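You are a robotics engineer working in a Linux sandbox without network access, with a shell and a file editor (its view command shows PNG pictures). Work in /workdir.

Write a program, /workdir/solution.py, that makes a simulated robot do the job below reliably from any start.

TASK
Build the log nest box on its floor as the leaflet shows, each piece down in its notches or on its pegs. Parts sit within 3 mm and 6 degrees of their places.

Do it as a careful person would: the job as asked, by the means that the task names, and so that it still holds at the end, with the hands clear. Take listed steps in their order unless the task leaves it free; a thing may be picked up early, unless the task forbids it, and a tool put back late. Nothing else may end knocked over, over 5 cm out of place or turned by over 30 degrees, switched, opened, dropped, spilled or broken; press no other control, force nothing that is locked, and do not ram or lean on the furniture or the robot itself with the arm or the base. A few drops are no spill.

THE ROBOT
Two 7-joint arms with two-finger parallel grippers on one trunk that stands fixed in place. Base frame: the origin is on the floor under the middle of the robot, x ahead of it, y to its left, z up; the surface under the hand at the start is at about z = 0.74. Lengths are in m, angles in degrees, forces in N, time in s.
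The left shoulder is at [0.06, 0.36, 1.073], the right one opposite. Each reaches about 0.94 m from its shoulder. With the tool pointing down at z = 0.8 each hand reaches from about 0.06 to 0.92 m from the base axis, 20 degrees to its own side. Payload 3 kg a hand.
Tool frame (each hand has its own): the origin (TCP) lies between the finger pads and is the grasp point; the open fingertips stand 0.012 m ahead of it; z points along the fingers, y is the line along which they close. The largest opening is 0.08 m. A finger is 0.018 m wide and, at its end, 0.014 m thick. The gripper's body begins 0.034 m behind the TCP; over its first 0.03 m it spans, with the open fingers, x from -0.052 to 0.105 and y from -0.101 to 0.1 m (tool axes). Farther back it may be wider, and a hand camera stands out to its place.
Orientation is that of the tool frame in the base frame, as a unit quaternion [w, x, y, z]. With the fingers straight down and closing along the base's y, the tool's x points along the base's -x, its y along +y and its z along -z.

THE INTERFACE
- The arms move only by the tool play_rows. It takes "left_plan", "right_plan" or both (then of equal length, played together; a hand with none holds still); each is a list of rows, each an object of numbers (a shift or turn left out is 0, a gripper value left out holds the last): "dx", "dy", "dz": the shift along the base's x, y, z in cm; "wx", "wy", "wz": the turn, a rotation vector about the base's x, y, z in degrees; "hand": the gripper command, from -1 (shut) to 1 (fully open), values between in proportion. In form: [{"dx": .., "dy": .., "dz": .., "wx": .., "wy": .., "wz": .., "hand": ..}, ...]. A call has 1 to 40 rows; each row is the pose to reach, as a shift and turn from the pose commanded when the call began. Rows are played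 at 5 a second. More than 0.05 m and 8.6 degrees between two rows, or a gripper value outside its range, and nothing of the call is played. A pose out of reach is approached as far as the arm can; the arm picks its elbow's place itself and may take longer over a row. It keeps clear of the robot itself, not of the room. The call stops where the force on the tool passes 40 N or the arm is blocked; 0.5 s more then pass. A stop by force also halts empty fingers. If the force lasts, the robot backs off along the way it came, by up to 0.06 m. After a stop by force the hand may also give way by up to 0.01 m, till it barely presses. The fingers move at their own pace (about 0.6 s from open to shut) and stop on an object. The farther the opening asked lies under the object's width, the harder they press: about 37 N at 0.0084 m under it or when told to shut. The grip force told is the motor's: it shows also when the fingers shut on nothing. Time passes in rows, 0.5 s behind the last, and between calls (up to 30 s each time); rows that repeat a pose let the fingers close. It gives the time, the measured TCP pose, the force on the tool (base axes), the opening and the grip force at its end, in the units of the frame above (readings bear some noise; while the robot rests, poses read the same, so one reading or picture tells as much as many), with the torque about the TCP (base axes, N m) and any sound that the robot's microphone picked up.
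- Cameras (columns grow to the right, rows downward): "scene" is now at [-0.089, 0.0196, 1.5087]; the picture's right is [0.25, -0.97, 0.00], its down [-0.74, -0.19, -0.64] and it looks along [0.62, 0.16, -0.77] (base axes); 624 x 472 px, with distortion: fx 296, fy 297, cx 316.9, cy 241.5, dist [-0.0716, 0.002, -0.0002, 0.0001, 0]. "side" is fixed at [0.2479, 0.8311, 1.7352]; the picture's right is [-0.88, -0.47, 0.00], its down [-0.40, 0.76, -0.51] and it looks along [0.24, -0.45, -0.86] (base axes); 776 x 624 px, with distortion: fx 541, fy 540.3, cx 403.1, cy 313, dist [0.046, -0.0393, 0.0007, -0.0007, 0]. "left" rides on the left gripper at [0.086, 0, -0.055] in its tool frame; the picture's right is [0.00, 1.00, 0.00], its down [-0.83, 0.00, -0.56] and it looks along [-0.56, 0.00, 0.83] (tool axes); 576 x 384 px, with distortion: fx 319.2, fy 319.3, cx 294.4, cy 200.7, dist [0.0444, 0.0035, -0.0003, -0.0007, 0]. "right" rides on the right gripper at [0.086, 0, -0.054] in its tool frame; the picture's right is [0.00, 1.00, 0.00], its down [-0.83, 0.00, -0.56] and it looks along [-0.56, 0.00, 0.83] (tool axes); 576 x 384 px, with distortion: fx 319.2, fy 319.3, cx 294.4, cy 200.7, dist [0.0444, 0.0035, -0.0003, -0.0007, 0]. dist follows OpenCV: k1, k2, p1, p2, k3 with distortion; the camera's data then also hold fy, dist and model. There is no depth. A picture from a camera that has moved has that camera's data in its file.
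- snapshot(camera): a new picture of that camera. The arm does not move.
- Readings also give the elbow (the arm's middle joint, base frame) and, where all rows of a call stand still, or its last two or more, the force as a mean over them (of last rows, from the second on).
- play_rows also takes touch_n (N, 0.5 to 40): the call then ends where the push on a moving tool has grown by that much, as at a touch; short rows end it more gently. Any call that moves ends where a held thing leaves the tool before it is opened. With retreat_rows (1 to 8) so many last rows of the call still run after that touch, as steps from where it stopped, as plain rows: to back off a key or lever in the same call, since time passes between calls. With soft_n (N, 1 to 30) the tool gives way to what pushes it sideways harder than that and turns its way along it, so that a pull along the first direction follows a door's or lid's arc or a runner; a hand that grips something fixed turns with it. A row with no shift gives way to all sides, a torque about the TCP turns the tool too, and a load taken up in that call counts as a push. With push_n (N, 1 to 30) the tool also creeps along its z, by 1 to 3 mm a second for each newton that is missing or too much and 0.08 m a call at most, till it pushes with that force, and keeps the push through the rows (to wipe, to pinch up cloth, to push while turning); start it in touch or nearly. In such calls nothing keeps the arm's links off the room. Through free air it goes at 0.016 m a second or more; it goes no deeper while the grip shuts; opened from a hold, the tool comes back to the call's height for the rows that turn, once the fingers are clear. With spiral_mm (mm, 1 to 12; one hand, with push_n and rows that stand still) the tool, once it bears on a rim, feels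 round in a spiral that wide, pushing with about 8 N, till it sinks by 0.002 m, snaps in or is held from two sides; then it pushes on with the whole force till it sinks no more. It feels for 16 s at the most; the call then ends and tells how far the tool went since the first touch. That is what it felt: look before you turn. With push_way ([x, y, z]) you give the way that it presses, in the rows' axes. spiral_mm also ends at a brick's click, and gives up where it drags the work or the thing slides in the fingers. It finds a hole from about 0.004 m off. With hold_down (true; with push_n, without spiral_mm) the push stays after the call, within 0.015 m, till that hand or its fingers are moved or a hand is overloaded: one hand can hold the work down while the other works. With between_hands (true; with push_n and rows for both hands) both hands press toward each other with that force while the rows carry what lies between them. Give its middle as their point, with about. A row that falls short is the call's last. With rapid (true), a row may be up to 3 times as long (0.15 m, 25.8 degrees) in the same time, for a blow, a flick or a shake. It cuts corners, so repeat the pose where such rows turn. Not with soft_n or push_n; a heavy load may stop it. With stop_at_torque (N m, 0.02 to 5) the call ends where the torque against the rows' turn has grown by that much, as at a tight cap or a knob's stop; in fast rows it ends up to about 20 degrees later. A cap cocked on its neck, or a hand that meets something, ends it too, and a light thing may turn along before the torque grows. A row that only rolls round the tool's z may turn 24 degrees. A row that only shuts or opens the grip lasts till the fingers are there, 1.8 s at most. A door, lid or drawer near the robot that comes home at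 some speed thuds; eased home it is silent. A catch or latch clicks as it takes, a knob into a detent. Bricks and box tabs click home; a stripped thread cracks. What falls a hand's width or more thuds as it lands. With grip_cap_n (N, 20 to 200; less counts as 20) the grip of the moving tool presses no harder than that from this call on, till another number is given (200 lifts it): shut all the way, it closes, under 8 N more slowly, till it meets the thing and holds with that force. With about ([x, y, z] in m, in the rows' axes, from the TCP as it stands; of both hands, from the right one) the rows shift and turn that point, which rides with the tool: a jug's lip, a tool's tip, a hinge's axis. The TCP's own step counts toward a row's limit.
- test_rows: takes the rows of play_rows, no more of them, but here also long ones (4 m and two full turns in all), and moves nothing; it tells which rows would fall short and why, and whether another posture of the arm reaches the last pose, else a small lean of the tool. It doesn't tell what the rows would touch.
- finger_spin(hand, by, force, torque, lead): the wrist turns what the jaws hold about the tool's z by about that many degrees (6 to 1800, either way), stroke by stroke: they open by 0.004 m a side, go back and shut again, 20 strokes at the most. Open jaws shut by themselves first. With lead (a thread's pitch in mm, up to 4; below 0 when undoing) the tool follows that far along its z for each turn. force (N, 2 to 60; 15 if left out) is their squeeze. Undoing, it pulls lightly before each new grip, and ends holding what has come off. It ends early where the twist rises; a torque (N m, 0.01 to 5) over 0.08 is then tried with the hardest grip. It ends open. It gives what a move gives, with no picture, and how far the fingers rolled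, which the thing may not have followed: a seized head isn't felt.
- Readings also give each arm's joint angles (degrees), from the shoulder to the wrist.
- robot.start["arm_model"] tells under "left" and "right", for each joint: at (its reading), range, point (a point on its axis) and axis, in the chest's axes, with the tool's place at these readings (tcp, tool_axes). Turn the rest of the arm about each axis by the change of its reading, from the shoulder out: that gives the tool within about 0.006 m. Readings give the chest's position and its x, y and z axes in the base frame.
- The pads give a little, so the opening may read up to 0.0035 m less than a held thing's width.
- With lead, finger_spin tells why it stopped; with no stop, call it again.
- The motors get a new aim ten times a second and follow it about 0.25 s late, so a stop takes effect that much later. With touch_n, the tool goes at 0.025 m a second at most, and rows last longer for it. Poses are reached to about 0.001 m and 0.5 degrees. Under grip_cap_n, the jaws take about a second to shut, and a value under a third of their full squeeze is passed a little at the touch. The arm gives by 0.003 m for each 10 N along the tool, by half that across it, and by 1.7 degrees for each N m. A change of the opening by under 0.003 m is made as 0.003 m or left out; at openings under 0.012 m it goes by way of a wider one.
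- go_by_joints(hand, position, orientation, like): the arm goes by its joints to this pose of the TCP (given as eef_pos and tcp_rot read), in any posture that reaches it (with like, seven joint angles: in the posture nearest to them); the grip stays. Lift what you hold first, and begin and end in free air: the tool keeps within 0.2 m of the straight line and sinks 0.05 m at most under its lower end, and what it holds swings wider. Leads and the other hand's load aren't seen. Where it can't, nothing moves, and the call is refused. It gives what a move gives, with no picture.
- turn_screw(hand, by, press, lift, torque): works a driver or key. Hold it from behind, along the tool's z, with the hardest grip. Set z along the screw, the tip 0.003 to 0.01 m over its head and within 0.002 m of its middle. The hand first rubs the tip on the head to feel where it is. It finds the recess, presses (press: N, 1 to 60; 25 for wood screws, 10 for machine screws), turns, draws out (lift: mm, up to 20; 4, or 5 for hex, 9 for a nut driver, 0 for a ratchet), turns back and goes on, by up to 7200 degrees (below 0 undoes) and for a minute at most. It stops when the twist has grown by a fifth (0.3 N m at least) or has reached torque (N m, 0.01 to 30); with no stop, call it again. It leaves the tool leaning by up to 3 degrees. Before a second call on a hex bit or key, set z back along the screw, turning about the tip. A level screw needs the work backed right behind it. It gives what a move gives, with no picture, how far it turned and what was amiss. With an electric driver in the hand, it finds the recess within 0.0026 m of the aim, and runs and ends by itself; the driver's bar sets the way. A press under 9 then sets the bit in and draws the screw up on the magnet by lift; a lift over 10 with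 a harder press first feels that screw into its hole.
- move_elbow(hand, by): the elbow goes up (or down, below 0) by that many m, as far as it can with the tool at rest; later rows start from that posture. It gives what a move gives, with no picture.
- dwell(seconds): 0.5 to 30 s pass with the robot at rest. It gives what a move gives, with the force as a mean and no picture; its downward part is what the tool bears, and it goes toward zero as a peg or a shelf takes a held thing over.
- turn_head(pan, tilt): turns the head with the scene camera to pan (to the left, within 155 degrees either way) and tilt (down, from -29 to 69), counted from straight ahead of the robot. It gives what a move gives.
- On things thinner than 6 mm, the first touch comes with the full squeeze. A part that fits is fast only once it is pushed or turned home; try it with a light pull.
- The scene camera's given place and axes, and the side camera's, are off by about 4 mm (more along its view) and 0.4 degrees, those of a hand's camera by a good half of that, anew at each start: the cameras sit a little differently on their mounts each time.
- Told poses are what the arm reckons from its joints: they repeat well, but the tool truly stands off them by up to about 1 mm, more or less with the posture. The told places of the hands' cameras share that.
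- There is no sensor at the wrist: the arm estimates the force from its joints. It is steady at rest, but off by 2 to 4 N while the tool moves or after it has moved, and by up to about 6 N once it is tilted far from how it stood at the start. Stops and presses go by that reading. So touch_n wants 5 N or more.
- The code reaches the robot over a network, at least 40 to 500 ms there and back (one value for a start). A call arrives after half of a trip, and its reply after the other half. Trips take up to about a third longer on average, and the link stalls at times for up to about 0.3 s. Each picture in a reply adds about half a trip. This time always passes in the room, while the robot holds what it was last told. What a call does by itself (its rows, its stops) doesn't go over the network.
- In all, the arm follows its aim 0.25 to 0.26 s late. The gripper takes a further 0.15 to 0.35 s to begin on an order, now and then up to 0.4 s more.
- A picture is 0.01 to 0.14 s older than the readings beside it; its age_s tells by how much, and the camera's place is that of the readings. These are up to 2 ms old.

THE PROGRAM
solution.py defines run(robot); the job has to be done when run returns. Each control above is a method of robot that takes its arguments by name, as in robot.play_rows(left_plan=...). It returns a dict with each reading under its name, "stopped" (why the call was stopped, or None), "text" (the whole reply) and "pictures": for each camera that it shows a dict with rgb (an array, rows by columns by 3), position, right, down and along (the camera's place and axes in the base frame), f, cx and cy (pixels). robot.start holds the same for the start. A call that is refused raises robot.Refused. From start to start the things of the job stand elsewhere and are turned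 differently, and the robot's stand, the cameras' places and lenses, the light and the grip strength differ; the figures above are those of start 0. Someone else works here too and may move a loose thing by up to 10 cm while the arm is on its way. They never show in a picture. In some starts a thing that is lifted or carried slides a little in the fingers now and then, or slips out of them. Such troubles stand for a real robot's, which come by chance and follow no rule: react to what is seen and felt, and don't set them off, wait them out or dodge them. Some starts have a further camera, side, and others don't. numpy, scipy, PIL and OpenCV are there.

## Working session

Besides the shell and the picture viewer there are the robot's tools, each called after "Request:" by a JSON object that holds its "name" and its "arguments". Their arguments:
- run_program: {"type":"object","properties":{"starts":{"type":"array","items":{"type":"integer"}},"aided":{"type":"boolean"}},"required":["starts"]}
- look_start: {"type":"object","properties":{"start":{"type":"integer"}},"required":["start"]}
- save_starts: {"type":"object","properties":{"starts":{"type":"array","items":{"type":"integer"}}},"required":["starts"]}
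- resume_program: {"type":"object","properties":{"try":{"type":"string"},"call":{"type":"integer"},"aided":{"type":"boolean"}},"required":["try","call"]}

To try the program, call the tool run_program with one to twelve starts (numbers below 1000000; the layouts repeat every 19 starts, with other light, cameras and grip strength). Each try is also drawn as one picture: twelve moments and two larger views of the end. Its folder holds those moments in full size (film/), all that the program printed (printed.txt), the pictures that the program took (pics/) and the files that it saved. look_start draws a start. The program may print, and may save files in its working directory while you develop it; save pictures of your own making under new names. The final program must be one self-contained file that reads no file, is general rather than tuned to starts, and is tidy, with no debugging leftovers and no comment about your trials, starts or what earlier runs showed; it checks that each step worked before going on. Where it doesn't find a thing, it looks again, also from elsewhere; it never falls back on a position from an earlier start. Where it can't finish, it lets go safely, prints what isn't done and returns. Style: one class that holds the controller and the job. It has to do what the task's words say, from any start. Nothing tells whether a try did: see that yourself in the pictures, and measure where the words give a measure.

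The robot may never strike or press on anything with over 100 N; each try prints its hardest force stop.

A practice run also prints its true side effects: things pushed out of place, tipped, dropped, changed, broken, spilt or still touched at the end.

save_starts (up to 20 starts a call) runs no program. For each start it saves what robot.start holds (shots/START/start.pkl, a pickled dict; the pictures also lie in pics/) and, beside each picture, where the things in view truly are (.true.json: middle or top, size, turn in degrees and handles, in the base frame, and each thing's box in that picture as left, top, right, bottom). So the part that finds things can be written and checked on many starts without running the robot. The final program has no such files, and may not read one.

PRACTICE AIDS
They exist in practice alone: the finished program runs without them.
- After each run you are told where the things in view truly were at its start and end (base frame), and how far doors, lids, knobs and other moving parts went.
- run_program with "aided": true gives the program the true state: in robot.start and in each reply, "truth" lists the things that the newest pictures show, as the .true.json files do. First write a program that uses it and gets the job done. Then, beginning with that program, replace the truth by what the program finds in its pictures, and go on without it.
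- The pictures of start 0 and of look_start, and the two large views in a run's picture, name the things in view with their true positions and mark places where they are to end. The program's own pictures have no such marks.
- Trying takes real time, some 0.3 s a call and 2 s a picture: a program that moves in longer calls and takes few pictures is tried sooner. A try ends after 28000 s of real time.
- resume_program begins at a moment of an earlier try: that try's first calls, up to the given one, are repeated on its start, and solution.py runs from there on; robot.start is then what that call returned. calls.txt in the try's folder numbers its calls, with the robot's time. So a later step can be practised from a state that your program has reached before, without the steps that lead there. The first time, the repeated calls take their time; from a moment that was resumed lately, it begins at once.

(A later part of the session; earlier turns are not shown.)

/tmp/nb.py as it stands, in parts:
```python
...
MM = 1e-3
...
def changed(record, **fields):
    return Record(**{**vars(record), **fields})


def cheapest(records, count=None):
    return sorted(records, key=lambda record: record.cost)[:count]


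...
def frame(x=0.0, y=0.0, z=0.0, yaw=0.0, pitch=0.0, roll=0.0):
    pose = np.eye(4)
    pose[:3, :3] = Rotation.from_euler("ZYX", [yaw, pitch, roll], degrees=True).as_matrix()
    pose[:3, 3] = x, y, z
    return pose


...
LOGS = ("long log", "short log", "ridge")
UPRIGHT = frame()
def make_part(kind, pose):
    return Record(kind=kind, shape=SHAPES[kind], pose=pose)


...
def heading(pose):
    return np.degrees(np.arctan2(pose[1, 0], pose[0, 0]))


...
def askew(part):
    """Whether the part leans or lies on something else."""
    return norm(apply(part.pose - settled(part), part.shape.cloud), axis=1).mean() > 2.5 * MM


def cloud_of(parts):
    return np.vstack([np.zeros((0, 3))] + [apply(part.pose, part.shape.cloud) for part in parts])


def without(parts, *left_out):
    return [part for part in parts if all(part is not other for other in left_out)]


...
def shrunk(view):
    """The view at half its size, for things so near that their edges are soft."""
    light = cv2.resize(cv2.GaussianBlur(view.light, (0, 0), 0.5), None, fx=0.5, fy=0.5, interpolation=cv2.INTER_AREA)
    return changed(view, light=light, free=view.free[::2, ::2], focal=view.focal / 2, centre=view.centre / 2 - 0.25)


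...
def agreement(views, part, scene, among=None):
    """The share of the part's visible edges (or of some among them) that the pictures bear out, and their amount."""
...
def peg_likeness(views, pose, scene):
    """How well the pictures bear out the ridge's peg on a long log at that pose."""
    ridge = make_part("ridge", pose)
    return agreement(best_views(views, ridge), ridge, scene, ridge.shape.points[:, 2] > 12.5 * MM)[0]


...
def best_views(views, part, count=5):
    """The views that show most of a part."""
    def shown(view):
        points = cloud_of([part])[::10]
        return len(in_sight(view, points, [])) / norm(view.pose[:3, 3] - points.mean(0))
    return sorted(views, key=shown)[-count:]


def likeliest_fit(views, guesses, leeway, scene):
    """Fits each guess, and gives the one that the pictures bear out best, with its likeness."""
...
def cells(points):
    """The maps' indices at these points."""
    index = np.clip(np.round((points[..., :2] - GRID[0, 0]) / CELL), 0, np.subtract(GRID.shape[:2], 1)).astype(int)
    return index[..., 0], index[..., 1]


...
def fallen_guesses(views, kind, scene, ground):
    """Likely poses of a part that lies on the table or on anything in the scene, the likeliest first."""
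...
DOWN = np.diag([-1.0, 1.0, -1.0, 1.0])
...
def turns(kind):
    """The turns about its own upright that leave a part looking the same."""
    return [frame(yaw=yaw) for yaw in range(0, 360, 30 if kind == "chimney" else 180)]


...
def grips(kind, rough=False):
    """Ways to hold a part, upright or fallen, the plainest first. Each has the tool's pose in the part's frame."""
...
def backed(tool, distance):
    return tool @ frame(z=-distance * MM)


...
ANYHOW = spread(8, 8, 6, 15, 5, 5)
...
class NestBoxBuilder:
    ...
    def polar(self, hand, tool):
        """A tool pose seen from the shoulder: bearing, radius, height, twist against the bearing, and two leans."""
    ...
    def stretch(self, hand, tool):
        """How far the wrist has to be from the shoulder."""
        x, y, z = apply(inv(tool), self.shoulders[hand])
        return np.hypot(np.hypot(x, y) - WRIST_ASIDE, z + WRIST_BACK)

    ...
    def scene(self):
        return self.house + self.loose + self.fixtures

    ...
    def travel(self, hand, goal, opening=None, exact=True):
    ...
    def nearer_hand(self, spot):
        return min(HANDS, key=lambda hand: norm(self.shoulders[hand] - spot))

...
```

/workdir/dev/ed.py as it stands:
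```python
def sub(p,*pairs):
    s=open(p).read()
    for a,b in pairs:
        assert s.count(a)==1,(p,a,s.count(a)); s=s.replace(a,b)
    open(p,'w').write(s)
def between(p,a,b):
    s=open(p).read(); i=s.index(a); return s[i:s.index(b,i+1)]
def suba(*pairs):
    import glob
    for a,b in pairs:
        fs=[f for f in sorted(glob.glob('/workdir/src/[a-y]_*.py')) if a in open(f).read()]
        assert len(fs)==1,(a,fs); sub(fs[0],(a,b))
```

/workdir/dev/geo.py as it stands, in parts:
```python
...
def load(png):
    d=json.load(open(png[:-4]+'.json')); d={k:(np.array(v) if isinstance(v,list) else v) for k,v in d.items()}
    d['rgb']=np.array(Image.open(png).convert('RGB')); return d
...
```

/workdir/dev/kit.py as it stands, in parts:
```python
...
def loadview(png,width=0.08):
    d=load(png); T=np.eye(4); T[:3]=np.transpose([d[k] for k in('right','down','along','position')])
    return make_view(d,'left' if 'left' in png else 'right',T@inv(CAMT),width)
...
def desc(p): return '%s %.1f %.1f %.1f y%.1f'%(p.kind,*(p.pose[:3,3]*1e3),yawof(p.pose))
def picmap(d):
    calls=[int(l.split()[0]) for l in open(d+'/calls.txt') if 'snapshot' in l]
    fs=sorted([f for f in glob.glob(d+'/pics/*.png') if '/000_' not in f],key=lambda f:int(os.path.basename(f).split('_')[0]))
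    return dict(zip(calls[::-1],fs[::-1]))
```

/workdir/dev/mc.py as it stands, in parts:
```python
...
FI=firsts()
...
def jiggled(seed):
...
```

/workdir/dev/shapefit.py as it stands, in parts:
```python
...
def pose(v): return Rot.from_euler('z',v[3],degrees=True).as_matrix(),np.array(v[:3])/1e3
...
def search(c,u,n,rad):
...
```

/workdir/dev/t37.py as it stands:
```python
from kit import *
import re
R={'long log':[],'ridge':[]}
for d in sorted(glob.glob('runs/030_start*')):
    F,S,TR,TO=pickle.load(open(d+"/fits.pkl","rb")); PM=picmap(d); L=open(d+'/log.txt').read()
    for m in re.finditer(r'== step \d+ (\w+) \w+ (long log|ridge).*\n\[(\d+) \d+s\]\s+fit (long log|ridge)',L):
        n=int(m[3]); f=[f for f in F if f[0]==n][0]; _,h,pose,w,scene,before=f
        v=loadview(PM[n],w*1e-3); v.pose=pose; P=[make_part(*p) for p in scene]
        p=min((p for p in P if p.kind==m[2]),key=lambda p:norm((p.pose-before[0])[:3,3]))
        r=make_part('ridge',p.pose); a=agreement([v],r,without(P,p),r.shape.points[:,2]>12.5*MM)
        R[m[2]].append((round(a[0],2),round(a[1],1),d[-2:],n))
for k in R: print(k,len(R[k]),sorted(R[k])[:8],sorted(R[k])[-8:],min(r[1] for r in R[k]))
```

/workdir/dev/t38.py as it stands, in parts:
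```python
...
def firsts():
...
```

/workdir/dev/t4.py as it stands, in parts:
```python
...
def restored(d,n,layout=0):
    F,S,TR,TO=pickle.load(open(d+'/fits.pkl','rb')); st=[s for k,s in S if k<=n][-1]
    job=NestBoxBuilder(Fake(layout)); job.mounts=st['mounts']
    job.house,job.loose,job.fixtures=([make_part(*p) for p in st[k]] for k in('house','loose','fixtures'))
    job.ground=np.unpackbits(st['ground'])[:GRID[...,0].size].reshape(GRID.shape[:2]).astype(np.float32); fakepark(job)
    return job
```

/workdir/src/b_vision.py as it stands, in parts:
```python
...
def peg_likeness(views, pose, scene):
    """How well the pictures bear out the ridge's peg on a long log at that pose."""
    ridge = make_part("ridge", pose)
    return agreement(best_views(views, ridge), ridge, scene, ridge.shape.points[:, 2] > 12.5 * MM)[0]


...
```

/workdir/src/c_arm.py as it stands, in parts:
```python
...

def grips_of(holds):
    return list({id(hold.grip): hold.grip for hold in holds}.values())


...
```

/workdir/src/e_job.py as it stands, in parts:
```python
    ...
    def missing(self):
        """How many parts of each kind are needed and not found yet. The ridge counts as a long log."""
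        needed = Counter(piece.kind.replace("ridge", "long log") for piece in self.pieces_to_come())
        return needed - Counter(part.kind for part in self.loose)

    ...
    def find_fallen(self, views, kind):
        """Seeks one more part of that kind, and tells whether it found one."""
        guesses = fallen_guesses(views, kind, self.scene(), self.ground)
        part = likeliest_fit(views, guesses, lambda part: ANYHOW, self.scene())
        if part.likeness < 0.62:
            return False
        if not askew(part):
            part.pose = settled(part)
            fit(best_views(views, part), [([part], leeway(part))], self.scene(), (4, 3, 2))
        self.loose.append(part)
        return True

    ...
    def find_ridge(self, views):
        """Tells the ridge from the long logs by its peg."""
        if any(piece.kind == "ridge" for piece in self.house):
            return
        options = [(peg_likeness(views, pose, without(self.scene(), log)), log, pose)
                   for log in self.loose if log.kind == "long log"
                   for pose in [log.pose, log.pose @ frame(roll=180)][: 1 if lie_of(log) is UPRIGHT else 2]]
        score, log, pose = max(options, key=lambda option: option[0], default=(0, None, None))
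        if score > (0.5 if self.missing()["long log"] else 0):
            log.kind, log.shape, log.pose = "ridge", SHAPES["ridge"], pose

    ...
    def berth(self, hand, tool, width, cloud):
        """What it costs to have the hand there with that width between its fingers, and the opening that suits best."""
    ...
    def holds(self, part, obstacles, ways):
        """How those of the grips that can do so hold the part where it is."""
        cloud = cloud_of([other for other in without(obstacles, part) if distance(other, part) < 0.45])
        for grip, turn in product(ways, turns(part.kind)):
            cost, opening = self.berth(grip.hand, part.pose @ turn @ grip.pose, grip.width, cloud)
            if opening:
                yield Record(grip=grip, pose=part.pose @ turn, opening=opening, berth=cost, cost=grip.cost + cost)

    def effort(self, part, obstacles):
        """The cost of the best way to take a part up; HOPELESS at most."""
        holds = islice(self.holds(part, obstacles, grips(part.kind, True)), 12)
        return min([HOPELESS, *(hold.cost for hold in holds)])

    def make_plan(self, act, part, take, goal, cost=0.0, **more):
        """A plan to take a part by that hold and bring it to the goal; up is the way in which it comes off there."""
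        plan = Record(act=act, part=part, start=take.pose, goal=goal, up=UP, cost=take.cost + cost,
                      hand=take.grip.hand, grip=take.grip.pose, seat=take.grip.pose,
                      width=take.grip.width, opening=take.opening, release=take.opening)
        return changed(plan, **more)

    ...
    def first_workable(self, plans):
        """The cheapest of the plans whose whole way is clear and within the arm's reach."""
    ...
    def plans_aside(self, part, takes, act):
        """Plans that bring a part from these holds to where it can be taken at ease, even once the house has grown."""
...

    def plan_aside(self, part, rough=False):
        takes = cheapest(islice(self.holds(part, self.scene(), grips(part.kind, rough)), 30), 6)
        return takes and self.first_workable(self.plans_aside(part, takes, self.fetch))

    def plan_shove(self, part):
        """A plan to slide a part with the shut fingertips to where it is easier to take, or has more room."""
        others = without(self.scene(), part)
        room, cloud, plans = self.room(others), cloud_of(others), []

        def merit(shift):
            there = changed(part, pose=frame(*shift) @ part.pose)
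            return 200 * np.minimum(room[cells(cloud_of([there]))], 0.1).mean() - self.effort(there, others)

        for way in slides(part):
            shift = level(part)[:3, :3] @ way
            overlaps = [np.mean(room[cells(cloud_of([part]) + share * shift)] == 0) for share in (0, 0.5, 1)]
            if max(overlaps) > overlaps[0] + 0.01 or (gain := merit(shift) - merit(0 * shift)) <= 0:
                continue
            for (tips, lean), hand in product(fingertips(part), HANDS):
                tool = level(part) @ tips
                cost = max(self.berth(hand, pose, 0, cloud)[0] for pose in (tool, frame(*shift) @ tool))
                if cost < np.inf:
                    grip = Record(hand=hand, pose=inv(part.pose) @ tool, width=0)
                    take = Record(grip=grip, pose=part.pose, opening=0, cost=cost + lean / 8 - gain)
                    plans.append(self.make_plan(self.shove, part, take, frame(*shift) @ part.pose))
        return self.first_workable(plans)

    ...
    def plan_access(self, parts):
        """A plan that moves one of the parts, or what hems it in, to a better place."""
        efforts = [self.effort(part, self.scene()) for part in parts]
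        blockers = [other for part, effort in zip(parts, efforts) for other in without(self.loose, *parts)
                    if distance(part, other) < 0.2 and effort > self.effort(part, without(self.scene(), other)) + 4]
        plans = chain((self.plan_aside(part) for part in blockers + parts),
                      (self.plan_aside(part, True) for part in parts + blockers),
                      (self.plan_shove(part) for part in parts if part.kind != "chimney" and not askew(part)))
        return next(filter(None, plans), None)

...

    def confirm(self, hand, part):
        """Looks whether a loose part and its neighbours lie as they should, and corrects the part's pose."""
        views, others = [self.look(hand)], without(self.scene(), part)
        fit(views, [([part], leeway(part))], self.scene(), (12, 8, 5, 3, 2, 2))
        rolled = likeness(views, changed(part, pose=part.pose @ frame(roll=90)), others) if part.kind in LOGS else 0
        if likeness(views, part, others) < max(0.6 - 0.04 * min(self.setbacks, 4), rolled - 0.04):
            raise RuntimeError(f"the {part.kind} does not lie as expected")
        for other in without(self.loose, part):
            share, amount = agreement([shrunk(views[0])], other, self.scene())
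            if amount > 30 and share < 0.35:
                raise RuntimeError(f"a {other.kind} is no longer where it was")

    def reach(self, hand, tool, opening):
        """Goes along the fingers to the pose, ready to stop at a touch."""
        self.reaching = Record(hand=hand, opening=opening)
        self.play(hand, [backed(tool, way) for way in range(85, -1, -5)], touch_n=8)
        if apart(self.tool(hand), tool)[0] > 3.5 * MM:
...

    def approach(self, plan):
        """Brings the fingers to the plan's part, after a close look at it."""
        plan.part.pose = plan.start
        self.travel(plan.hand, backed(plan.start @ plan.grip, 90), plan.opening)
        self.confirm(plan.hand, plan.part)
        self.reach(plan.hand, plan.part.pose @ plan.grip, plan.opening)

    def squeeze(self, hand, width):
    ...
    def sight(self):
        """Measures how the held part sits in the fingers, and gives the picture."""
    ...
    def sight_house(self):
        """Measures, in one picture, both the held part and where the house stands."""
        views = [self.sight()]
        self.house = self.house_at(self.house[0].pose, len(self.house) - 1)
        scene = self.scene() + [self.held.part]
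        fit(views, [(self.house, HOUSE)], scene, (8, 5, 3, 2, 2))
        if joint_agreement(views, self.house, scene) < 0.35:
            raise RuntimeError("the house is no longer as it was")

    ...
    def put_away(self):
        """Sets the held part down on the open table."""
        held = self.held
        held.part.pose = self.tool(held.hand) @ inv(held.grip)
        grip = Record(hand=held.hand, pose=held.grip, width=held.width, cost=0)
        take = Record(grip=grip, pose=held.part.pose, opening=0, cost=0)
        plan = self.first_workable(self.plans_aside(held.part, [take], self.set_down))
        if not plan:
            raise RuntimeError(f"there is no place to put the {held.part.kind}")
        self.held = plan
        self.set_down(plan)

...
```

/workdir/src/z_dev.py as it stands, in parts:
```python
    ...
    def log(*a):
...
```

```bash
cd /workdir; ps aux | grep mc.py | head -3; cut -c1-260 /tmp/mcA.txt /tmp/mcB.txt | grep -c OK; grep -h FAILED /tmp/mcA.txt /tmp/mcB.txt | cut -c1-400; grep -n "urgent" src/e_job.py
```

```text
agent     2474  0.0  0.0   4320  2608 ?        S    08:15   0:00 grep mc.py
65
8 FAILED at 14 15 t23 FETCH(0.50,0.04) r short c21.6 o29 r-16p0; FAIL found no long log that a hand can get at [(3, 'long log 936.3 630.0 751.0 y90.4'), (4, 'short log 683.5 23.6 751.0 y96.9')]
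46 FAILED at 14 17 t29 SHOVE(0.87,0.69) l long  c3.1 o0 r-28p0; SHOVE(0.86,0.72) l long  c7.2 o0 r-28p0; SHOVE(0.86,0.73) l long  c10.1 o0 r-28p0; FAIL found no long log that a hand can get at [(13, 'chimney 562.0 -271.5 740.0 y-37.3')]
65 FAILED at 14 19 t36 FETCH(0.72,0.50) l roof c3.1 o30; SHOVE(0.87,0.69) l long  c2.4 o0 r-28p0; SHOVE(0.87,0.70) l long  c7.1 o0 r-28p0; SHOVE(0.86,0.71) l long  c7.4 o0 r-28p0; SHOVE(0.86,0.73) l long  c8.8 o0 r-28p0; FAIL found no long log that a hand can get at [(6, 'short log 537.0 29.4 751.0 y90.0'), (9, 'gable 560.3 -62.5 740.0 y-10.1')]
295:        urgent = [part for part in hemmed if part.kind == piece.kind][:1]
296:        for part in without(hemmed, *urgent):
299:        for parts in (urgent, [part for part in standing if part.kind == piece.kind]):
```

```bash
cd /workdir && cat > /tmp/a.py <<'EOF'
import sys; sys.path.insert(0,'/workdir/dev')
from t38 import *
R=[]
for l,(d,k) in sorted(firsts().items()):
    job=restored(d,k,l)
    for p in job.loose:
        r=min(norm(p.pose[:2,3]-s[:2]) for s in job.shoulders.values())
        if r>0.74:
            h=job.nearer_hand(p.pose[:3,3]); b=job.polar(h,p.pose)[0]
            R.append((round(r,3),l,desc(p),'rel %.0f'%((heading(p.pose)-b)%180),'effort alone %.1f fix %.1f'%(job.effort(p,[]),job.effort(p,job.fixtures)),'rel floor',(p.pose[:2,3]-job.house[0].pose[:2,3]).round(2)))
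for r in sorted(R)[::-1][:32]: print(*r)
EOF
python3 /tmp/a.py; grep -h FAILED /tmp/mcA.txt /tmp/mcB.txt | cut -c1-60; cat /tmp/mcA.txt /tmp/mcB.txt | wc -l;  cat /tmp/mcA.txt /tmp/mcB.txt | grep SHOVE | cut -c1-300
```

```text
0.859 8 long log 875.6 629.9 750.9 y97.5 rel 79 effort alone 25.7 fix 40.0 rel floor [0.28 0.35]
0.843 5 long log 903.5 352.5 750.8 y89.6 rel 90 effort alone 22.2 fix 22.2 rel floor [0.36 0.23]
0.839 1 ridge 847.8 -70.1 750.9 y136.4 rel 116 effort alone 14.2 fix 14.3 rel floor [ 0.32 -0.32]
0.823 10 chimney 855.9 -151.1 740.1 y0.2 rel 165 effort alone 4.3 fix 4.4 rel floor [ 0.28 -0.27]
0.82 3 short log 798.1 -2.6 750.9 y83.8 rel 58 effort alone 6.2 fix 6.7 rel floor [ 0.21 -0.27]
0.818 18 long log 873.3 445.1 751.1 y94.0 rel 88 effort alone 17.4 fix 17.6 rel floor [0.3  0.25]
0.807 18 short log 810.0 -61.2 750.9 y93.4 rel 72 effort alone 7.9 fix 19.9 rel floor [ 0.24 -0.25]
0.805 2 short log 845.0 -182.3 751.0 y118.0 rel 105 effort alone 9.4 fix 15.3 rel floor [ 0.27 -0.27]
0.798 17 roof 784.7 25.1 740.3 y87.3 rel 112 effort alone 4.9 fix 5.3 rel floor [ 0.21 -0.09]
0.796 8 ridge 804.9 77.9 750.7 y110.0 rel 131 effort alone 3.0 fix 4.1 rel floor [ 0.21 -0.2 ]
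0.787 10 roof 798.3 87.6 740.6 y92.4 rel 113 effort alone 3.7 fix 6.0 rel floor [ 0.22 -0.03]
0.783 15 long log 843.3 347.7 751.1 y14.9 rel 16 effort alone 1.8 fix 5.6 rel floor [0.34 0.2 ]
0.78 13 long log 837.3 421.5 750.9 y82.2 rel 78 effort alone 2.8 fix 12.8 rel floor [0.22 0.23]
0.777 17 ridge 817.3 -188.0 750.9 y74.7 rel 62 effort alone 2.1 fix 2.4 rel floor [ 0.25 -0.31]
0.775 17 long log 834.8 388.6 751.0 y97.9 rel 96 effort alone 2.6 fix 2.7 rel floor [0.26 0.27]
0.775 8 long log 753.2 707.2 751.1 y84.4 rel 58 effort alone 2.0 fix 2.0 rel floor [0.16 0.43]
0.775 1 long log 785.8 632.2 751.3 y12.1 rel 172 effort alone 1.5 fix 1.5 rel floor [0.25 0.38]
0.771 11 short log 789.2 -110.8 751.2 y83.5 rel 65 effort alone 2.2 fix 2.2 rel floor [ 0.37 -0.26]
0.77 6 ridge 794.8 -131.1 751.1 y82.8 rel 65 effort alone 1.9 fix 2.1 rel floor [ 0.26 -0.31]
0.768 0 chimney 798.8 -150.7 740.1 y-0.6 rel 164 effort alone 1.8 fix 1.8 rel floor [ 0.26 -0.37]
0.767 18 ridge 757.8 -42.4 750.9 y85.2 rel 61 effort alone 1.7 fix 4.4 rel floor [ 0.19 -0.23]
0.766 0 short log 757.8 -43.1 751.1 y97.4 rel 73 effort alone 2.1 fix 3.2 rel floor [ 0.22 -0.27]
0.761 5 roof 765.9 75.9 740.2 y78.5 rel 100 effort alone 1.9 fix 2.2 rel floor [ 0.23 -0.04]
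0.76 10 ridge 793.9 -163.7 751.0 y89.8 rel 75 effort alone 1.8 fix 1.8 rel floor [ 0.21 -0.28]
0.759 13 ridge 748.8 -40.8 750.9 y96.2 rel 71 effort alone 1.7 fix 1.7 rel floor [ 0.13 -0.23]
0.757 5 short log 802.5 -213.3 750.9 y83.6 rel 72 effort alone 1.8 fix 2.9 rel floor [ 0.26 -0.33]
0.755 10 long log 814.6 353.0 750.9 y75.8 rel 76 effort alone 1.7 fix 15.0 rel floor [0.23 0.24]
0.754 2 roof 767.2 98.4 740.3 y92.4 rel 113 effort alone 1.7 fix 3.4 rel floor [0.19 0.01]
0.75 13 roof 793.4 201.9 740.5 y90.4 rel 103 effort alone 1.7 fix 2.2 rel floor [0.17 0.01]
0.75 3 ridge 733.3 -29.8 750.8 y90.8 rel 65 effort alone 1.5 fix 1.5 rel floor [ 0.15 -0.29]
0.746 2 long log 805.2 320.1 750.9 y90.6 rel 94 effort alone 1.7 fix 6.6 rel floor [0.23 0.23]
0.74 9 ridge 760.7 -122.0 751.0 y113.2 rel 94 effort alone 1.7 fix 1.9 rel floor [ 0.26 -0.26]
8 FAILED at 14 15 t23 FETCH(0.50,0.04) r short c21.6 o29 r-1
46 FAILED at 14 17 t29 SHOVE(0.87,0.69) l long  c3.1 o0 r-28
65 FAILED at 14 19 t36 FETCH(0.72,0.50) l roof c3.1 o30; SHO
70
10 OK 23 t30 SHOVE(0.77,0.09) l roof c-35.1 o0 r0p0; FETCH(0.74,0.57) l roof c3.6 o30; FETCH(0.72,0.28) l long  c15.9 o38 
18 OK 25 t39 FETCH(0.77,0.64) l roof c5.0 o30; SHOVE(0.81,-0.12) r short c-19.4 o0 r-28p0; FETCH(0.70,-0.29) r gable c2.1 o38; FETCH(0.60,-0.00) r short c12.1 o38 r0p32; FETCH(0.77,0.40) l long  c19.3 o32 r12p0 
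21 OK 23 t37 SHOVE(0.75,0.08) l roof c-38.0 o0 r0p0; FETCH(0.53,0.60) l roof c2.8 o30; FETCH(0.67,0.28) l long  c18.9 o38 r7p-12 
27 OK 24 t34 FETCH(0.65,0.52) l roof c2.8 o30; FETCH(0.70,0.64) l long  c18.0 o38 r-7p0; SHOVE(0.87,0.66) l long  c-4.7 o0 r-28p0; FETCH(0.77,0.64) l long  c33.3 o29 r-20p0 
42 OK 22 t30 SHOVE(0.62,0.21) l roof c-42.3 o0 r0p0; FETCH(0.79,0.52) l roof c3.0 o30 
46 FAILED at 14 17 t29 SHOVE(0.87,0.69) l long  c3.1 o0 r-28p0; SHOVE(0.86,0.72) l long  c7.2 o0 r-28p0; SHOVE(0.86,0.73) l long  c10.1 o0 r-28p0; FAIL found no long log that a hand can get at [(13, 'chimney 562.0 -271.5 740.0 y-37.3')]
58 OK 23 t38 SHOVE(0.75,0.18) l roof c-40.0 o0 r0p0; FETCH(0.70,0.43) l long  c15.8 o38 r-7p0; FETCH(0.77,-0.03) l ridge c15.5 o38 r0p-12 
65 FAILED at 14 19 t36 FETCH(0.72,0.50) l roof c3.1 o30; SHOVE(0.87,0.69) l long  c2.4 o0 r-28p0; SHOVE(0.87,0.70) l long  c7.1 o0 r-28p0; SHOVE(0.86,0.71) l long  c7.4 o0 r-28p0; SHOVE(0.86,0.73) l long  c8.8 o0 r-28p0; FAIL found no long log that a hand can get at [(6, 'short log 537.0 29.4 751.0 
```

```bash
cd /workdir && for k in chimney "long log" "short log" ridge gable roof; do echo "$k: $(grep -h "search $k" runs/030_*/log.txt runs/029_*/log.txt runs/028_*/log.txt | sed 's/.*agr //' | sort -n | head -14 | tr '\n' ' ') n=$(grep -h "search $k" runs/030_*/log.txt | wc -l)"; done; python3 dev/t37.py; cat dev/ev.sh; cat /tmp/mcA.txt /tmp/mcB.txt | wc -l;grep -h FAILED /tmp/mcA.txt /tmp/mcB.txt | cut -c1-60
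```

```text
chimney: 0.55 0.56 0.64 0.64 0.66 0.67 0.69 0.70 0.70 0.73 0.75 0.81 0.85 0.86  n=16
long log: 0.09 0.18 0.46 0.58 0.60 0.60 0.61 0.61 0.61 0.62 0.62 0.62 0.63 0.63  n=130
short log: 0.57 0.58 0.61 0.62 0.63 0.64 0.65 0.66 0.67 0.67 0.68 0.69 0.69 0.70  n=97
ridge: 0.58 0.62 0.65 0.65 0.69 0.71 0.73 0.73 0.76 0.76 0.77 0.78 0.79 0.80  n=15
gable: 0.69 0.74 0.75 0.77 0.79 0.79 0.80 0.80 0.81 0.82 0.82 0.82 0.83 0.83  n=29
roof: 0.86 0.87 0.88 0.88 0.88 0.89 0.89 0.89 0.89 0.89 0.90 0.90 0.90 0.90  n=30
long log 73 [(np.float64(0.0), np.float64(20.4), '49', 289), (np.float64(0.01), np.float64(23.7), '59', 361), (np.float64(0.01), np.float64(24.1), '49', 42), (np.float64(0.01), np.float64(24.2), '49', 114), (np.float64(0.01), np.float64(24.2), '60', 42), (np.float64(0.01), np.float64(24.3), '49', 167), (np.float64(0.01), np.float64(24.3), '49', 183), (np.float64(0.02), np.float64(23.2), '62', 168)] [(np.float64(0.08), np.float64(23.5), '58', 324), (np.float64(0.08), np.float64(23.6), '56', 267), (np.float64(0.08), np.float64(23.7), '59', 176), (np.float64(0.09), np.float64(18.1), '59', 375), (np.float64(0.1), np.float64(23.5), '56', 281), (np.float64(0.1), np.float64(23.7), '56', 181), (np.float64(0.1), np.float64(23.8), '56', 294), (np.float64(0.27), np.float64(21.9), '62', 249)] 18.1
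ridge 8 [(np.float64(0.48), np.float64(20.9), '56', 347), (np.float64(0.54), np.float64(22.8), '58', 429), (np.float64(0.57), np.float64(24.0), '60', 384), (np.float64(0.76), np.float64(23.9), '57', 387), (np.float64(0.82), np.float64(24.0), '59', 429), (np.float64(0.83), np.float64(24.0), '49', 342), (np.float64(0.84), np.float64(15.3), '58', 416), (np.float64(0.93), np.float64(23.2), '62', 315)] [(np.float64(0.48), np.float64(20.9), '56', 347), (np.float64(0.54), np.float64(22.8), '58', 429), (np.float64(0.57), np.float64(24.0), '60', 384), (np.float64(0.76), np.float64(23.9), '57', 387), (np.float64(0.82), np.float64(24.0), '59', 429), (np.float64(0.83), np.float64(24.0), '49', 342), (np.float64(0.84), np.float64(15.3), '58', 416), (np.float64(0.93), np.float64(23.2), '62', 315)] 15.3
for d in "$@"; do echo "#### $d"; grep -E "PRINT|survey|fallen|STOP|TEST|DROP|low elbow|fetch|shove|hand_over|Traceback|Error" $d/log.txt | grep -v "changed by as much" | sed 's/the commanded pose is now the measured one//; s/(the readings are from after the stop)//; s/  */ /g; s/survey from [0-9]* \(house [0-9]*\) {[^}]*}/survey \1/' | cut -c1-200; done
72
8 FAILED at 14 15 t23 FETCH(0.50,0.04) r short c21.6 o29 r-1
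46 FAILED at 14 17 t29 SHOVE(0.87,0.69) l long  c3.1 o0 r-28
65 FAILED at 14 19 t36 FETCH(0.72,0.50) l roof c3.1 o30; SHO
```

```bash
cd /workdir && cat > /tmp/e1.py <<'EOF'
import sys; sys.path.insert(0,'/workdir/dev')
from ed import *
suba(
('''    def effort(self, part, obstacles):''','''    def slantwise_holds(self, log, obstacles, ways):
        """Holds for a log that lies too far out: the fingers come down slantwise, and turn it as they close."""
        room, cloud = self.room(without(obstacles, log)), cloud_of(without(obstacles, log))
        for grip, turn, yaw in product(ways, turns(log.kind), (35, -35)):
            pose = log.pose @ turn
            pivot = frame(*(pose @ grip.pose)[:2, 3])
            sweep = [changed(log, pose=pivot @ frame(yaw=yaw * share) @ inv(pivot) @ pose) for share in (1, 0.7, 0.4)]
            cost, opening = self.berth(grip.hand, sweep[0].pose @ grip.pose, 2 * grip.width, cloud)
            if opening and room[cells(cloud_of(sweep))].min() > 4 * MM:
                yield make_hold(grip, sweep[0].pose, opening, cost, slant=inv(pose) @ sweep[0].pose)

    def effort(self, part, obstacles):'''),
('''                yield Record(grip=grip, pose=part.pose @ turn, opening=opening, berth=cost, cost=grip.cost + cost)
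''','''                yield make_hold(grip, part.pose @ turn, opening, cost)
'''),
('''def grips_of(holds):''','''def make_hold(grip, pose, opening, berth, slant=UPRIGHT):
    """A grip on a part at that pose, which the part comes to by the slant as the fingers close."""
    return Record(grip=grip, pose=pose, opening=opening, berth=berth, slant=slant, cost=grip.cost + berth)


def grips_of(holds):'''),
('''                      hand=take.grip.hand, grip=take.grip.pose, seat=take.grip.pose,
''','''                      hand=take.grip.hand, grip=take.grip.pose, seat=take.grip.pose, slant=take.slant,
'''),
('''    def plan_aside(self, part, rough=False):
        takes = cheapest(islice(self.holds(part, self.scene(), grips(part.kind, rough)), 30), 6)
''','''    def plan_aside(self, part, rough=False, slantwise=False):
        holds = self.slantwise_holds if slantwise else self.holds
        takes = cheapest(islice(holds(part, self.scene(), grips(part.kind, rough)), 30), 6)
'''),
('''                    grip = Record(hand=hand, pose=inv(part.pose) @ tool, width=0)
                    take = Record(grip=grip, pose=part.pose, opening=0, cost=cost + lean / 8 - gain)
''','''                    grip = Record(hand=hand, pose=inv(part.pose) @ tool, width=0, cost=lean / 8 - gain)
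                    take = make_hold(grip, part.pose, 0, cost)
'''),
('''        plans = chain((self.plan_aside(part) for part in blockers + parts),
                      (self.plan_aside(part, True) for part in parts + blockers),
                      (self.plan_shove(part) for part in parts if part.kind != "chimney" and not askew(part)))
''','''        flat = [part for part in parts if part.kind != "chimney" and not askew(part)]
        plans = chain((self.plan_aside(part) for part in blockers + parts),
                      (self.plan_aside(part, True) for part in parts + blockers),
                      (self.plan_aside(part, True, slantwise=True) for part in flat if part.kind in LOGS),
                      (self.plan_shove(part) for part in flat))
'''),
('''        plan.part.pose = plan.start
        self.travel(plan.hand, backed(plan.start @ plan.grip, 90), plan.opening)
        self.confirm(plan.hand, plan.part)
        self.reach(plan.hand, plan.part.pose @ plan.grip, plan.opening)
''','''        plan.part.pose = plan.start @ inv(plan.slant)
        self.travel(plan.hand, backed(plan.start @ plan.grip, 90), plan.opening)
        self.confirm(plan.hand, plan.part)
        self.reach(plan.hand, plan.part.pose @ plan.slant @ plan.grip, plan.opening)
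'''),
('''        take = Record(grip=grip, pose=held.part.pose, opening=0, cost=0)
        plan = self.first_workable(self.plans_aside(held.part, [take], self.set_down))
''','''        plan = self.first_workable(self.plans_aside(held.part, [make_hold(grip, held.part.pose, 0, 0)], self.set_down))
'''),
# checks
('''    def confirm(self, hand, part):''','''    def lenience(self):
        """By how much the checks by eye ease after setbacks, since poor light may be to blame."""
        return 0.04 * min(self.setbacks, 4)

    def confirm(self, hand, part):'''),
('''max(0.6 - 0.04 * min(self.setbacks, 4), rolled - 0.04):
            raise RuntimeError(f"the {part.kind} does not lie as expected")
''','''max(0.6 - self.lenience(), rolled - 0.04):
            raise RuntimeError(f"the {part.kind} does not lie as expected")
        if part.kind == "long log" and peg_likeness(views, part.pose, others) > 0.35 + self.lenience():
            raise RuntimeError("the long log shows the ridge's peg")
'''),
('''        views = [self.sight()]
''','''        views = [self.sight()]
        if agreement([shrunk(views[0])], self.held.part, [])[0] < 0.32 - self.lenience():
            raise RuntimeError(f"the {self.held.part.kind} does not sit in the fingers as it should")
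'''),
('''    return agreement(best_views(views, ridge), ridge, scene, ridge.shape.points[:, 2] > 12.5 * MM)[0]
''','''    share, amount = agreement(best_views(views, ridge), ridge, scene, ridge.shape.points[:, 2] > 12.5 * MM)
    return share * amount / (amount + 4)
'''),
('''        if score > (0.5 if self.missing()["long log"] else 0):''','''        if score > (0.42 if self.missing()["long log"] else 0):'''),
('''        guesses = fallen_guesses(views, kind, self.scene(), self.ground)
        part = likeliest_fit(views, guesses, lambda part: ANYHOW, self.scene())
        if part.likeness < 0.62:
''','''        guesses = fallen_guesses(views, kind, self.scene(), self.ground)
        part = likeliest_fit(views, guesses, lambda part: ANYHOW, self.scene())
        if part.likeness < 0.62 or not self.ground[cells(part.pose[:3, 3])]:
'''),
)
EOF
python3 /tmp/e1.py && cat /tmp/mcA.txt /tmp/mcB.txt | wc -l; grep -h FAILED /tmp/mcA.txt /tmp/mcB.txt | cut -c1-60; python3 dev/mc.py 65 46 8 27; cat > /tmp/a.py <<'EOF'
import sys; sys.path.insert(0,'/workdir/dev')
from t38 import *
for d in sorted(glob.glob('runs/030_start*')):
    F,S,TR,TO=pickle.load(open(d+"/fits.pkl","rb")); PM=picmap(d); job=restored(d,S[0][0],0)
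    V=[loadview(PM[n]) for n in sorted(PM)[:14]]
    for v in V: v.pose=v.told@job.mounts[v.hand]
    R=[]
    for p in job.loose:
        if p.kind in('long log','ridge'):
            r=make_part('ridge',p.pose); a=agreement(best_views(V,r),r,without(job.scene(),p),r.shape.points[:,2]>12.5*MM)
            R.append((round(peg_likeness(V,p.pose,without(job.scene(),p)),2),p.kind[0],int(a[1])))
    print(d,[(float(a),b,c) for a,b,c in sorted(R)[::-1][:3]],min(r[2] for r in R))
EOF
python3 /tmp/a.py
```

```text
76
8 FAILED at 14 15 t23 FETCH(0.50,0.04) r short c21.6 o29 r-1
46 FAILED at 14 17 t29 SHOVE(0.87,0.69) l long  c3.1 o0 r-28
65 FAILED at 14 19 t36 FETCH(0.72,0.50) l roof c3.1 o30; SHO
65 FAILED at 14 19 t36 FETCH(0.72,0.50) l roof c3.1 o30; SHOVE(0.87,0.69) l long  c2.4 o0 r-28p0; SHOVE(0.87,0.70) l long  c7.1 o0 r-28p0; SHOVE(0.86,0.71) l long  c7.4 o0 r-28p0; SHOVE(0.86,0.73) l long  c8.8 o0 r-28p0; FAIL found no long log that a hand can get at [(6, 'short log 537.0 29.4 751.0 y90.0'), (9, 'gable 560.3 -62.5 740.0 y-10.1')]
46 FAILED at 14 17 t31 SHOVE(0.87,0.69) l long  c3.1 o0 r-28p0; SHOVE(0.86,0.72) l long  c7.2 o0 r-28p0; SHOVE(0.86,0.73) l long  c10.1 o0 r-28p0; FAIL found no long log that a hand can get at [(13, 'chimney 562.0 -271.5 740.0 y-37.3')]
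8 FAILED at 14 15 t28 FETCH(0.50,0.04) r short c21.6 o29 r-16p0; FAIL found no long log that a hand can get at [(3, 'long log 936.3 630.0 751.0 y90.4'), (4, 'short log 683.5 23.6 751.0 y96.9')]
27 OK 24 t34 FETCH(0.65,0.52) l roof c2.8 o30; FETCH(0.70,0.64) l long  c18.0 o38 r-7p0; SHOVE(0.87,0.66) l long  c-4.7 o0 r-28p0; FETCH(0.77,0.64) l long  c33.3 o29 r-20p0 
runs/030_start49 [(0.61, 'r', 53), (0.25, 'l', 26), (0.23, 'l', 31)] 9
runs/030_start56 [(0.71, 'r', 38), (0.26, 'l', 30), (0.26, 'l', 20)] 20
runs/030_start57 [(0.66, 'r', 42), (0.26, 'l', 30), (0.25, 'l', 20)] 20
runs/030_start58 [(0.73, 'r', 36), (0.34, 'l', 20), (0.3, 'l', 19)] 19
runs/030_start59 [(0.49, 'r', 22), (0.42, 'l', 27), (0.23, 'l', 36)] 19
runs/030_start60 [(0.68, 'r', 39), (0.32, 'l', 20), (0.21, 'l', 25)] 19
runs/030_start61 [(0.67, 'r', 44), (0.29, 'l', 21), (0.27, 'l', 30)] 20
runs/030_start62 [(0.74, 'r', 45), (0.41, 'l', 25), (0.27, 'l', 37)] 18
```

```bash
cd /workdir && cat > /tmp/a.py <<'EOF'
import sys; sys.path.insert(0,'/workdir/dev')
from mc import *
for seed in (8,46,65):
    job,_=jiggled(seed)
    H,L,Fx=pickle.load(open('/tmp/mc%d.pkl'%seed,'rb')); job.house,job.loose,job.fixtures=([make_part(*p) for p in q] for q in (H,L,Fx))
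    log=[p for p in job.loose if p.kind=='long log'][0]; print(desc(log),desc(job.fixtures[0]),'r %.3f'%norm(log.pose[:2,3]-job.shoulders['left'][:2]))
    room=job.room(without(job.scene(),log)); print('room',room[cells(cloud_of([log]))].min())
    print(len(list(job.slantwise_holds(log,job.scene(),grips('long log',True)))))
    best=[]
    for g,turn,yaw in product(grips('long log',True),turns('long log'),(35,-35,50,-50)):
        if g.hand!='left': continue
        pose=log.pose@turn; pivot=frame(*(pose@g.pose)[:2,3]); T=pivot@frame(yaw=yaw)@inv(pivot)@pose@g.pose
        if T[2,2]<-0.45: best.append((round(max(job.stretch('left',T),job.stretch('left',backed(T,90))),3),yaw,Rotation.from_matrix((g.pose@DOWN)[:3,:3]).as_euler('XYZ',degrees=True).round().tolist(),round(g.pose[0,3]*1e3),job.berth('left',T,44,cloud_of(without(job.scene(),log)))))
    for b in sorted(best)[:4]: print('  ',b)
    for b in [b for b in sorted(best) if b[4][1]][:4]: print('  ok',b)
print(len(grips('long log',True)))
EOF
python3 /tmp/a.py
```

```text
long log 936.3 630.0 751.0 y90.4 leaflet 880.8 306.5 740.0 y0.4 r 0.917
room 0.0
0
   (np.float64(0.719), -50, [20.0, 42.0, 0.0], 95, (inf, None))
   (np.float64(0.721), -50, [16.0, 42.0, 0.0], 94, (inf, None))
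   (np.float64(0.722), -35, [20.0, 42.0, 0.0], 95, (inf, None))
   (np.float64(0.723), -50, [20.0, 32.0, -0.0], 93, (inf, None))
long log 862.3 731.0 750.9 y97.5 leaflet 870.2 301.9 740.0 y-0.9 r 0.884
room 0.09
0
   (np.float64(0.687), -50, [20.0, 42.0, 0.0], 95, (inf, None))
   (np.float64(0.689), -50, [16.0, 42.0, 0.0], 94, (inf, None))
   (np.float64(0.689), -35, [20.0, 42.0, 0.0], 95, (inf, None))
   (np.float64(0.691), -50, [20.0, 32.0, -0.0], 93, (inf, None))
  ok (np.float64(0.7), -50, [-0.0, 42.0, 0.0], 88, (np.float64(5.606673669199472), 60))
long log 863.1 725.1 750.9 y97.5 leaflet 869.4 304.4 740.0 y-1.7 r 0.882
room 0.08400001
0
   (np.float64(0.686), -50, [20.0, 42.0, 0.0], 95, (inf, None))
   (np.float64(0.688), -50, [16.0, 42.0, 0.0], 94, (inf, None))
   (np.float64(0.688), -35, [20.0, 42.0, 0.0], 95, (inf, None))
   (np.float64(0.69), -50, [20.0, 32.0, -0.0], 93, (inf, None))
  ok (np.float64(0.71), -50, [-0.0, 32.0, 0.0], 87, (np.float64(10.42156057461399), 60))
2520
```

```bash
cd /workdir && grep -E "fetch|shove|PRINT" runs/020_start46/log.txt | cut -c1-220; cat > /tmp/a.py <<'EOF'
import sys; sys.path.insert(0,'/workdir/dev')
from mc import *
for l in (8,5,18):
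    job=restored(*FI[l],l)
    log=max([p for p in job.loose if p.kind=='long log'],key=lambda p:norm(p.pose[:2,3]-job.shoulders['left'][:2])); print(desc(log),desc(job.fixtures[0]),'r %.3f'%norm(log.pose[:2,3]-job.shoulders['left'][:2]))
    best=[]; cloud=cloud_of(job.fixtures); room=job.room(job.fixtures)
    for g,turn,yaw in product(grips('long log',True),turns('long log'),(0,35,-35,50,-50)):
        if g.hand!='left' or (yaw and abs(g.pose[0,3])>0.06): continue
        pose=log.pose@turn; pivot=frame(*(pose@g.pose)[:2,3]); P=pivot@frame(yaw=yaw)@inv(pivot)@pose; T=P@g.pose
        w=22/np.cos(np.radians(yaw))+18*np.tan(np.radians(abs(yaw)))
        if T[2,2]<-0.45 and (b:=job.berth('left',T,w,cloud))[1]: best.append((round(b[0]+g.cost,1),yaw,Rotation.from_matrix((g.pose@DOWN)[:3,:3]).as_euler('XYZ',degrees=True).round().tolist(),round(g.pose[0,3]*1e3),round(job.stretch('left',T),3),round(b[1]),room[cells(cloud_of([changed(log,pose=P)]))].min()))
    for b in sorted(best)[:5]: print('  ',b)
EOF
python3 /tmp/a.py
```

```text
[168 347s] == step 10 fetch left long log [0.496 0.535] -> [0.696 0.5  ] cost 21.8 open 29 grip [-18.    2.6   9.  -16.    0.    0. ] 3s
[173 362s] PRINT Step 10: the long log left the fingers.
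[254 512s] PRINT Step 13: the left fingers did not close on their part.
[301 597s] == step 14 fetch left long log [0.875 0.63 ] -> [0.768 0.572] cost 28.7 open 29 grip [-85.    3.9  10.7 -20.    0.    0. ] 1s
[321 639s] PRINT Step 14: the long log left the fingers.
[388 770s] PRINT Step 16: the gable left the fingers.
[493 985s] PRINT The nest box is built.
long log 875.6 629.9 750.9 y97.5 leaflet 881.0 306.0 740.0 y0.3 r 0.859
long log 903.5 352.5 750.8 y89.6 leaflet 873.0 8.0 740.0 y0.3 r 0.843
   (np.float64(8.3), -50, [-0.0, 32.0, 0.0], -16, np.float64(0.701), 72, np.float32(0.049150392))
   (np.float64(8.5), -50, [-0.0, 32.0, 0.0], -28, np.float64(0.7), 72, np.float32(0.05793799))
   (np.float64(9.3), -50, [-0.0, 32.0, 0.0], -38, np.float64(0.7), 72, np.float32(0.06517519))
   (np.float64(9.8), -50, [-0.0, 32.0, 0.0], -2, np.float64(0.701), 72, np.float32(0.040756598))
   (np.float64(22.2), 0, [20.0, 0.0, 0.0], -18, np.float64(0.702), 29, np.float32(0.010000001))
long log 873.3 445.1 751.1 y94.0 leaflet 842.0 98.0 740.0 y0.0 r 0.818
   (np.float64(5.0), 50, [-0.0, -22.0, 0.0], -19, np.float64(0.694), 72, np.float32(0.052))
   (np.float64(5.5), 50, [-0.0, -22.0, 0.0], -31, np.float64(0.695), 72, np.float32(0.056))
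   (np.float64(5.7), 50, [-0.0, -22.0, 0.0], -5, np.float64(0.693), 72, np.float32(0.046000004))
   (np.float64(6.1), -50, [-0.0, 22.0, 0.0], -17, np.float64(0.689), 72, np.float32(0.043937996))
   (np.float64(6.4), -50, [-0.0, 22.0, 0.0], -29, np.float64(0.69), 72, np.float32(0.053156592))
```

```bash
cd /workdir && cat > /tmp/a.py <<'EOF'
import glob,re
for f in sorted(glob.glob('/workdir/runs/0[123]*/log.txt')):
    L=open(f).read().split('\n')
    for i,l in enumerate(L):
        m=re.search(r'== step \d+ (fetch|shove|hand_over) \w+ (.*?) \[.*cost (\S+) open (\d+) grip \[(.*?)\]',l)
        if m:
            g=[float(x) for x in m[5].split()]
            if abs(g[3])>5 and m[1]=='fetch' or m[1]=='shove':
                nxt=next((q for q in L[i+1:] if '== step' in q or 'PRINT' in q),'')
                print(f.split('/')[-2],m[1],m[2],'x %.0f roll %.0f pitch %.0f open %s'%(g[0],g[3],g[4],m[4]),'->',nxt[nxt.find('PRINT'):][:70] if 'PRINT' in nxt else 'ok')
EOF
python3 /tmp/a.py
```

```text
014_start32 fetch long log x -40 roll 7 pitch 0 open 38 -> ok
015_start28 shove short log x -64 roll -69 pitch -69 open 0 -> PRINT Step 8: the short log does not lie as expected.
015_start28 shove short log x -64 roll -69 pitch -69 open 0 -> PRINT Step 8: the short log does not lie as expected.
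015_start28 shove short log x -64 roll -69 pitch -69 open 0 -> PRINT Step 8: the short log does not lie as expected.
015_start28 shove short log x -64 roll -69 pitch -69 open 0 -> PRINT Step 8: the short log does not lie as expected.
015_start28 shove short log x -64 roll -69 pitch -69 open 0 -> PRINT Step 8: the short log does not lie as expected.
015_start28 shove short log x -64 roll -69 pitch -69 open 0 -> PRINT Step 8: the short log does not lie as expected.
015_start28 shove short log x -64 roll -69 pitch -69 open 0 -> PRINT Step 8: the short log does not lie as expected.
015_start37 shove short log x -20 roll -22 pitch -22 open 0 -> ok
015_start37 fetch long log x -18 roll 12 pitch 0 open 32 -> ok
016_start31 fetch short log x -24 roll 90 pitch 0 open 38 -> PRINT Step 4: the short log does not lie as expected.
016_start31 fetch short log x -24 roll 90 pitch 0 open 38 -> PRINT Step 12: the short log does not lie as expected.
016_start34 shove long log x -82 roll -69 pitch -69 open 0 -> PRINT Step 1: the long log does not lie as expected.
016_start34 shove long log x -20 roll -69 pitch -69 open 0 -> PRINT Step 1: the long log does not lie as expected.
016_start34 shove long log x 20 roll -69 pitch -69 open 0 -> PRINT Step 1: the long log does not lie as expected.
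016_start34 shove long log x 82 roll -69 pitch -69 open 0 -> PRINT Step 1: the long log does not lie as expected.
016_start34 shove long log x -82 roll -69 pitch -69 open 0 -> PRINT Step 1: the long log does not lie as expected.
016_start34 shove long log x -20 roll -69 pitch -69 open 0 -> PRINT Step 1: the long log does not lie as expected.
016_start34 shove long log x 82 roll -69 pitch -69 open 0 -> PRINT Step 1: the long log does not lie as expected.
016_start35 fetch long log x -41 roll 89 pitch -17 open 38 -> ok
016_start35 shove long log x -82 roll 69 pitch -69 open 0 -> PRINT Step 9: the long log does not lie as expected.
016_start35 shove long log x 20 roll -69 pitch -69 open 0 -> PRINT Step 9: the long log does not lie as expected.
016_start35 shove long log x -20 roll -69 pitch -69 open 0 -> PRINT Step 9: the long log does not lie as expected.
016_start35 shove long log x -82 roll -69 pitch 69 open 0 -> PRINT Step 9: the long log does not lie as expected.
016_start35 fetch long log x -40 roll 106 pitch 0 open 29 -> ok
016_start35 shove long log x -20 roll 69 pitch 69 open 0 -> PRINT Step 9: the long log does not lie as expected.
016_start35 shove long log x 82 roll -69 pitch -69 open 0 -> PRINT Step 9: the long log does not lie as expected.
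020_start40 fetch short log x -3 roll 7 pitch 0 open 38 -> ok
020_start43 fetch long log x -18 roll 20 pitch 0 open 29 -> ok
020_start46 fetch long log x -18 roll -16 pitch 0 open 29 -> PRINT Step 10: the long log left the fingers.
020_start46 fetch long log x -85 roll -20 pitch 0 open 29 -> ok
021_start37 shove short log x -20 roll -22 pitch -22 open 0 -> ok
021_start37 fetch long log x -18 roll 12 pitch 0 open 32 -> ok
028_start47 fetch long log x -18 roll -20 pitch 0 open 38 -> ok
030_start56 shove short log x -20 roll -22 pitch -22 open 0 -> ok
030_start56 fetch long log x -18 roll 12 pitch 0 open 32 -> ok
030_start59 fetch short log x -3 roll 7 pitch 0 open 38 -> ok
030_start62 fetch long log x -18 roll 20 pitch 0 open 29 -> ok
```

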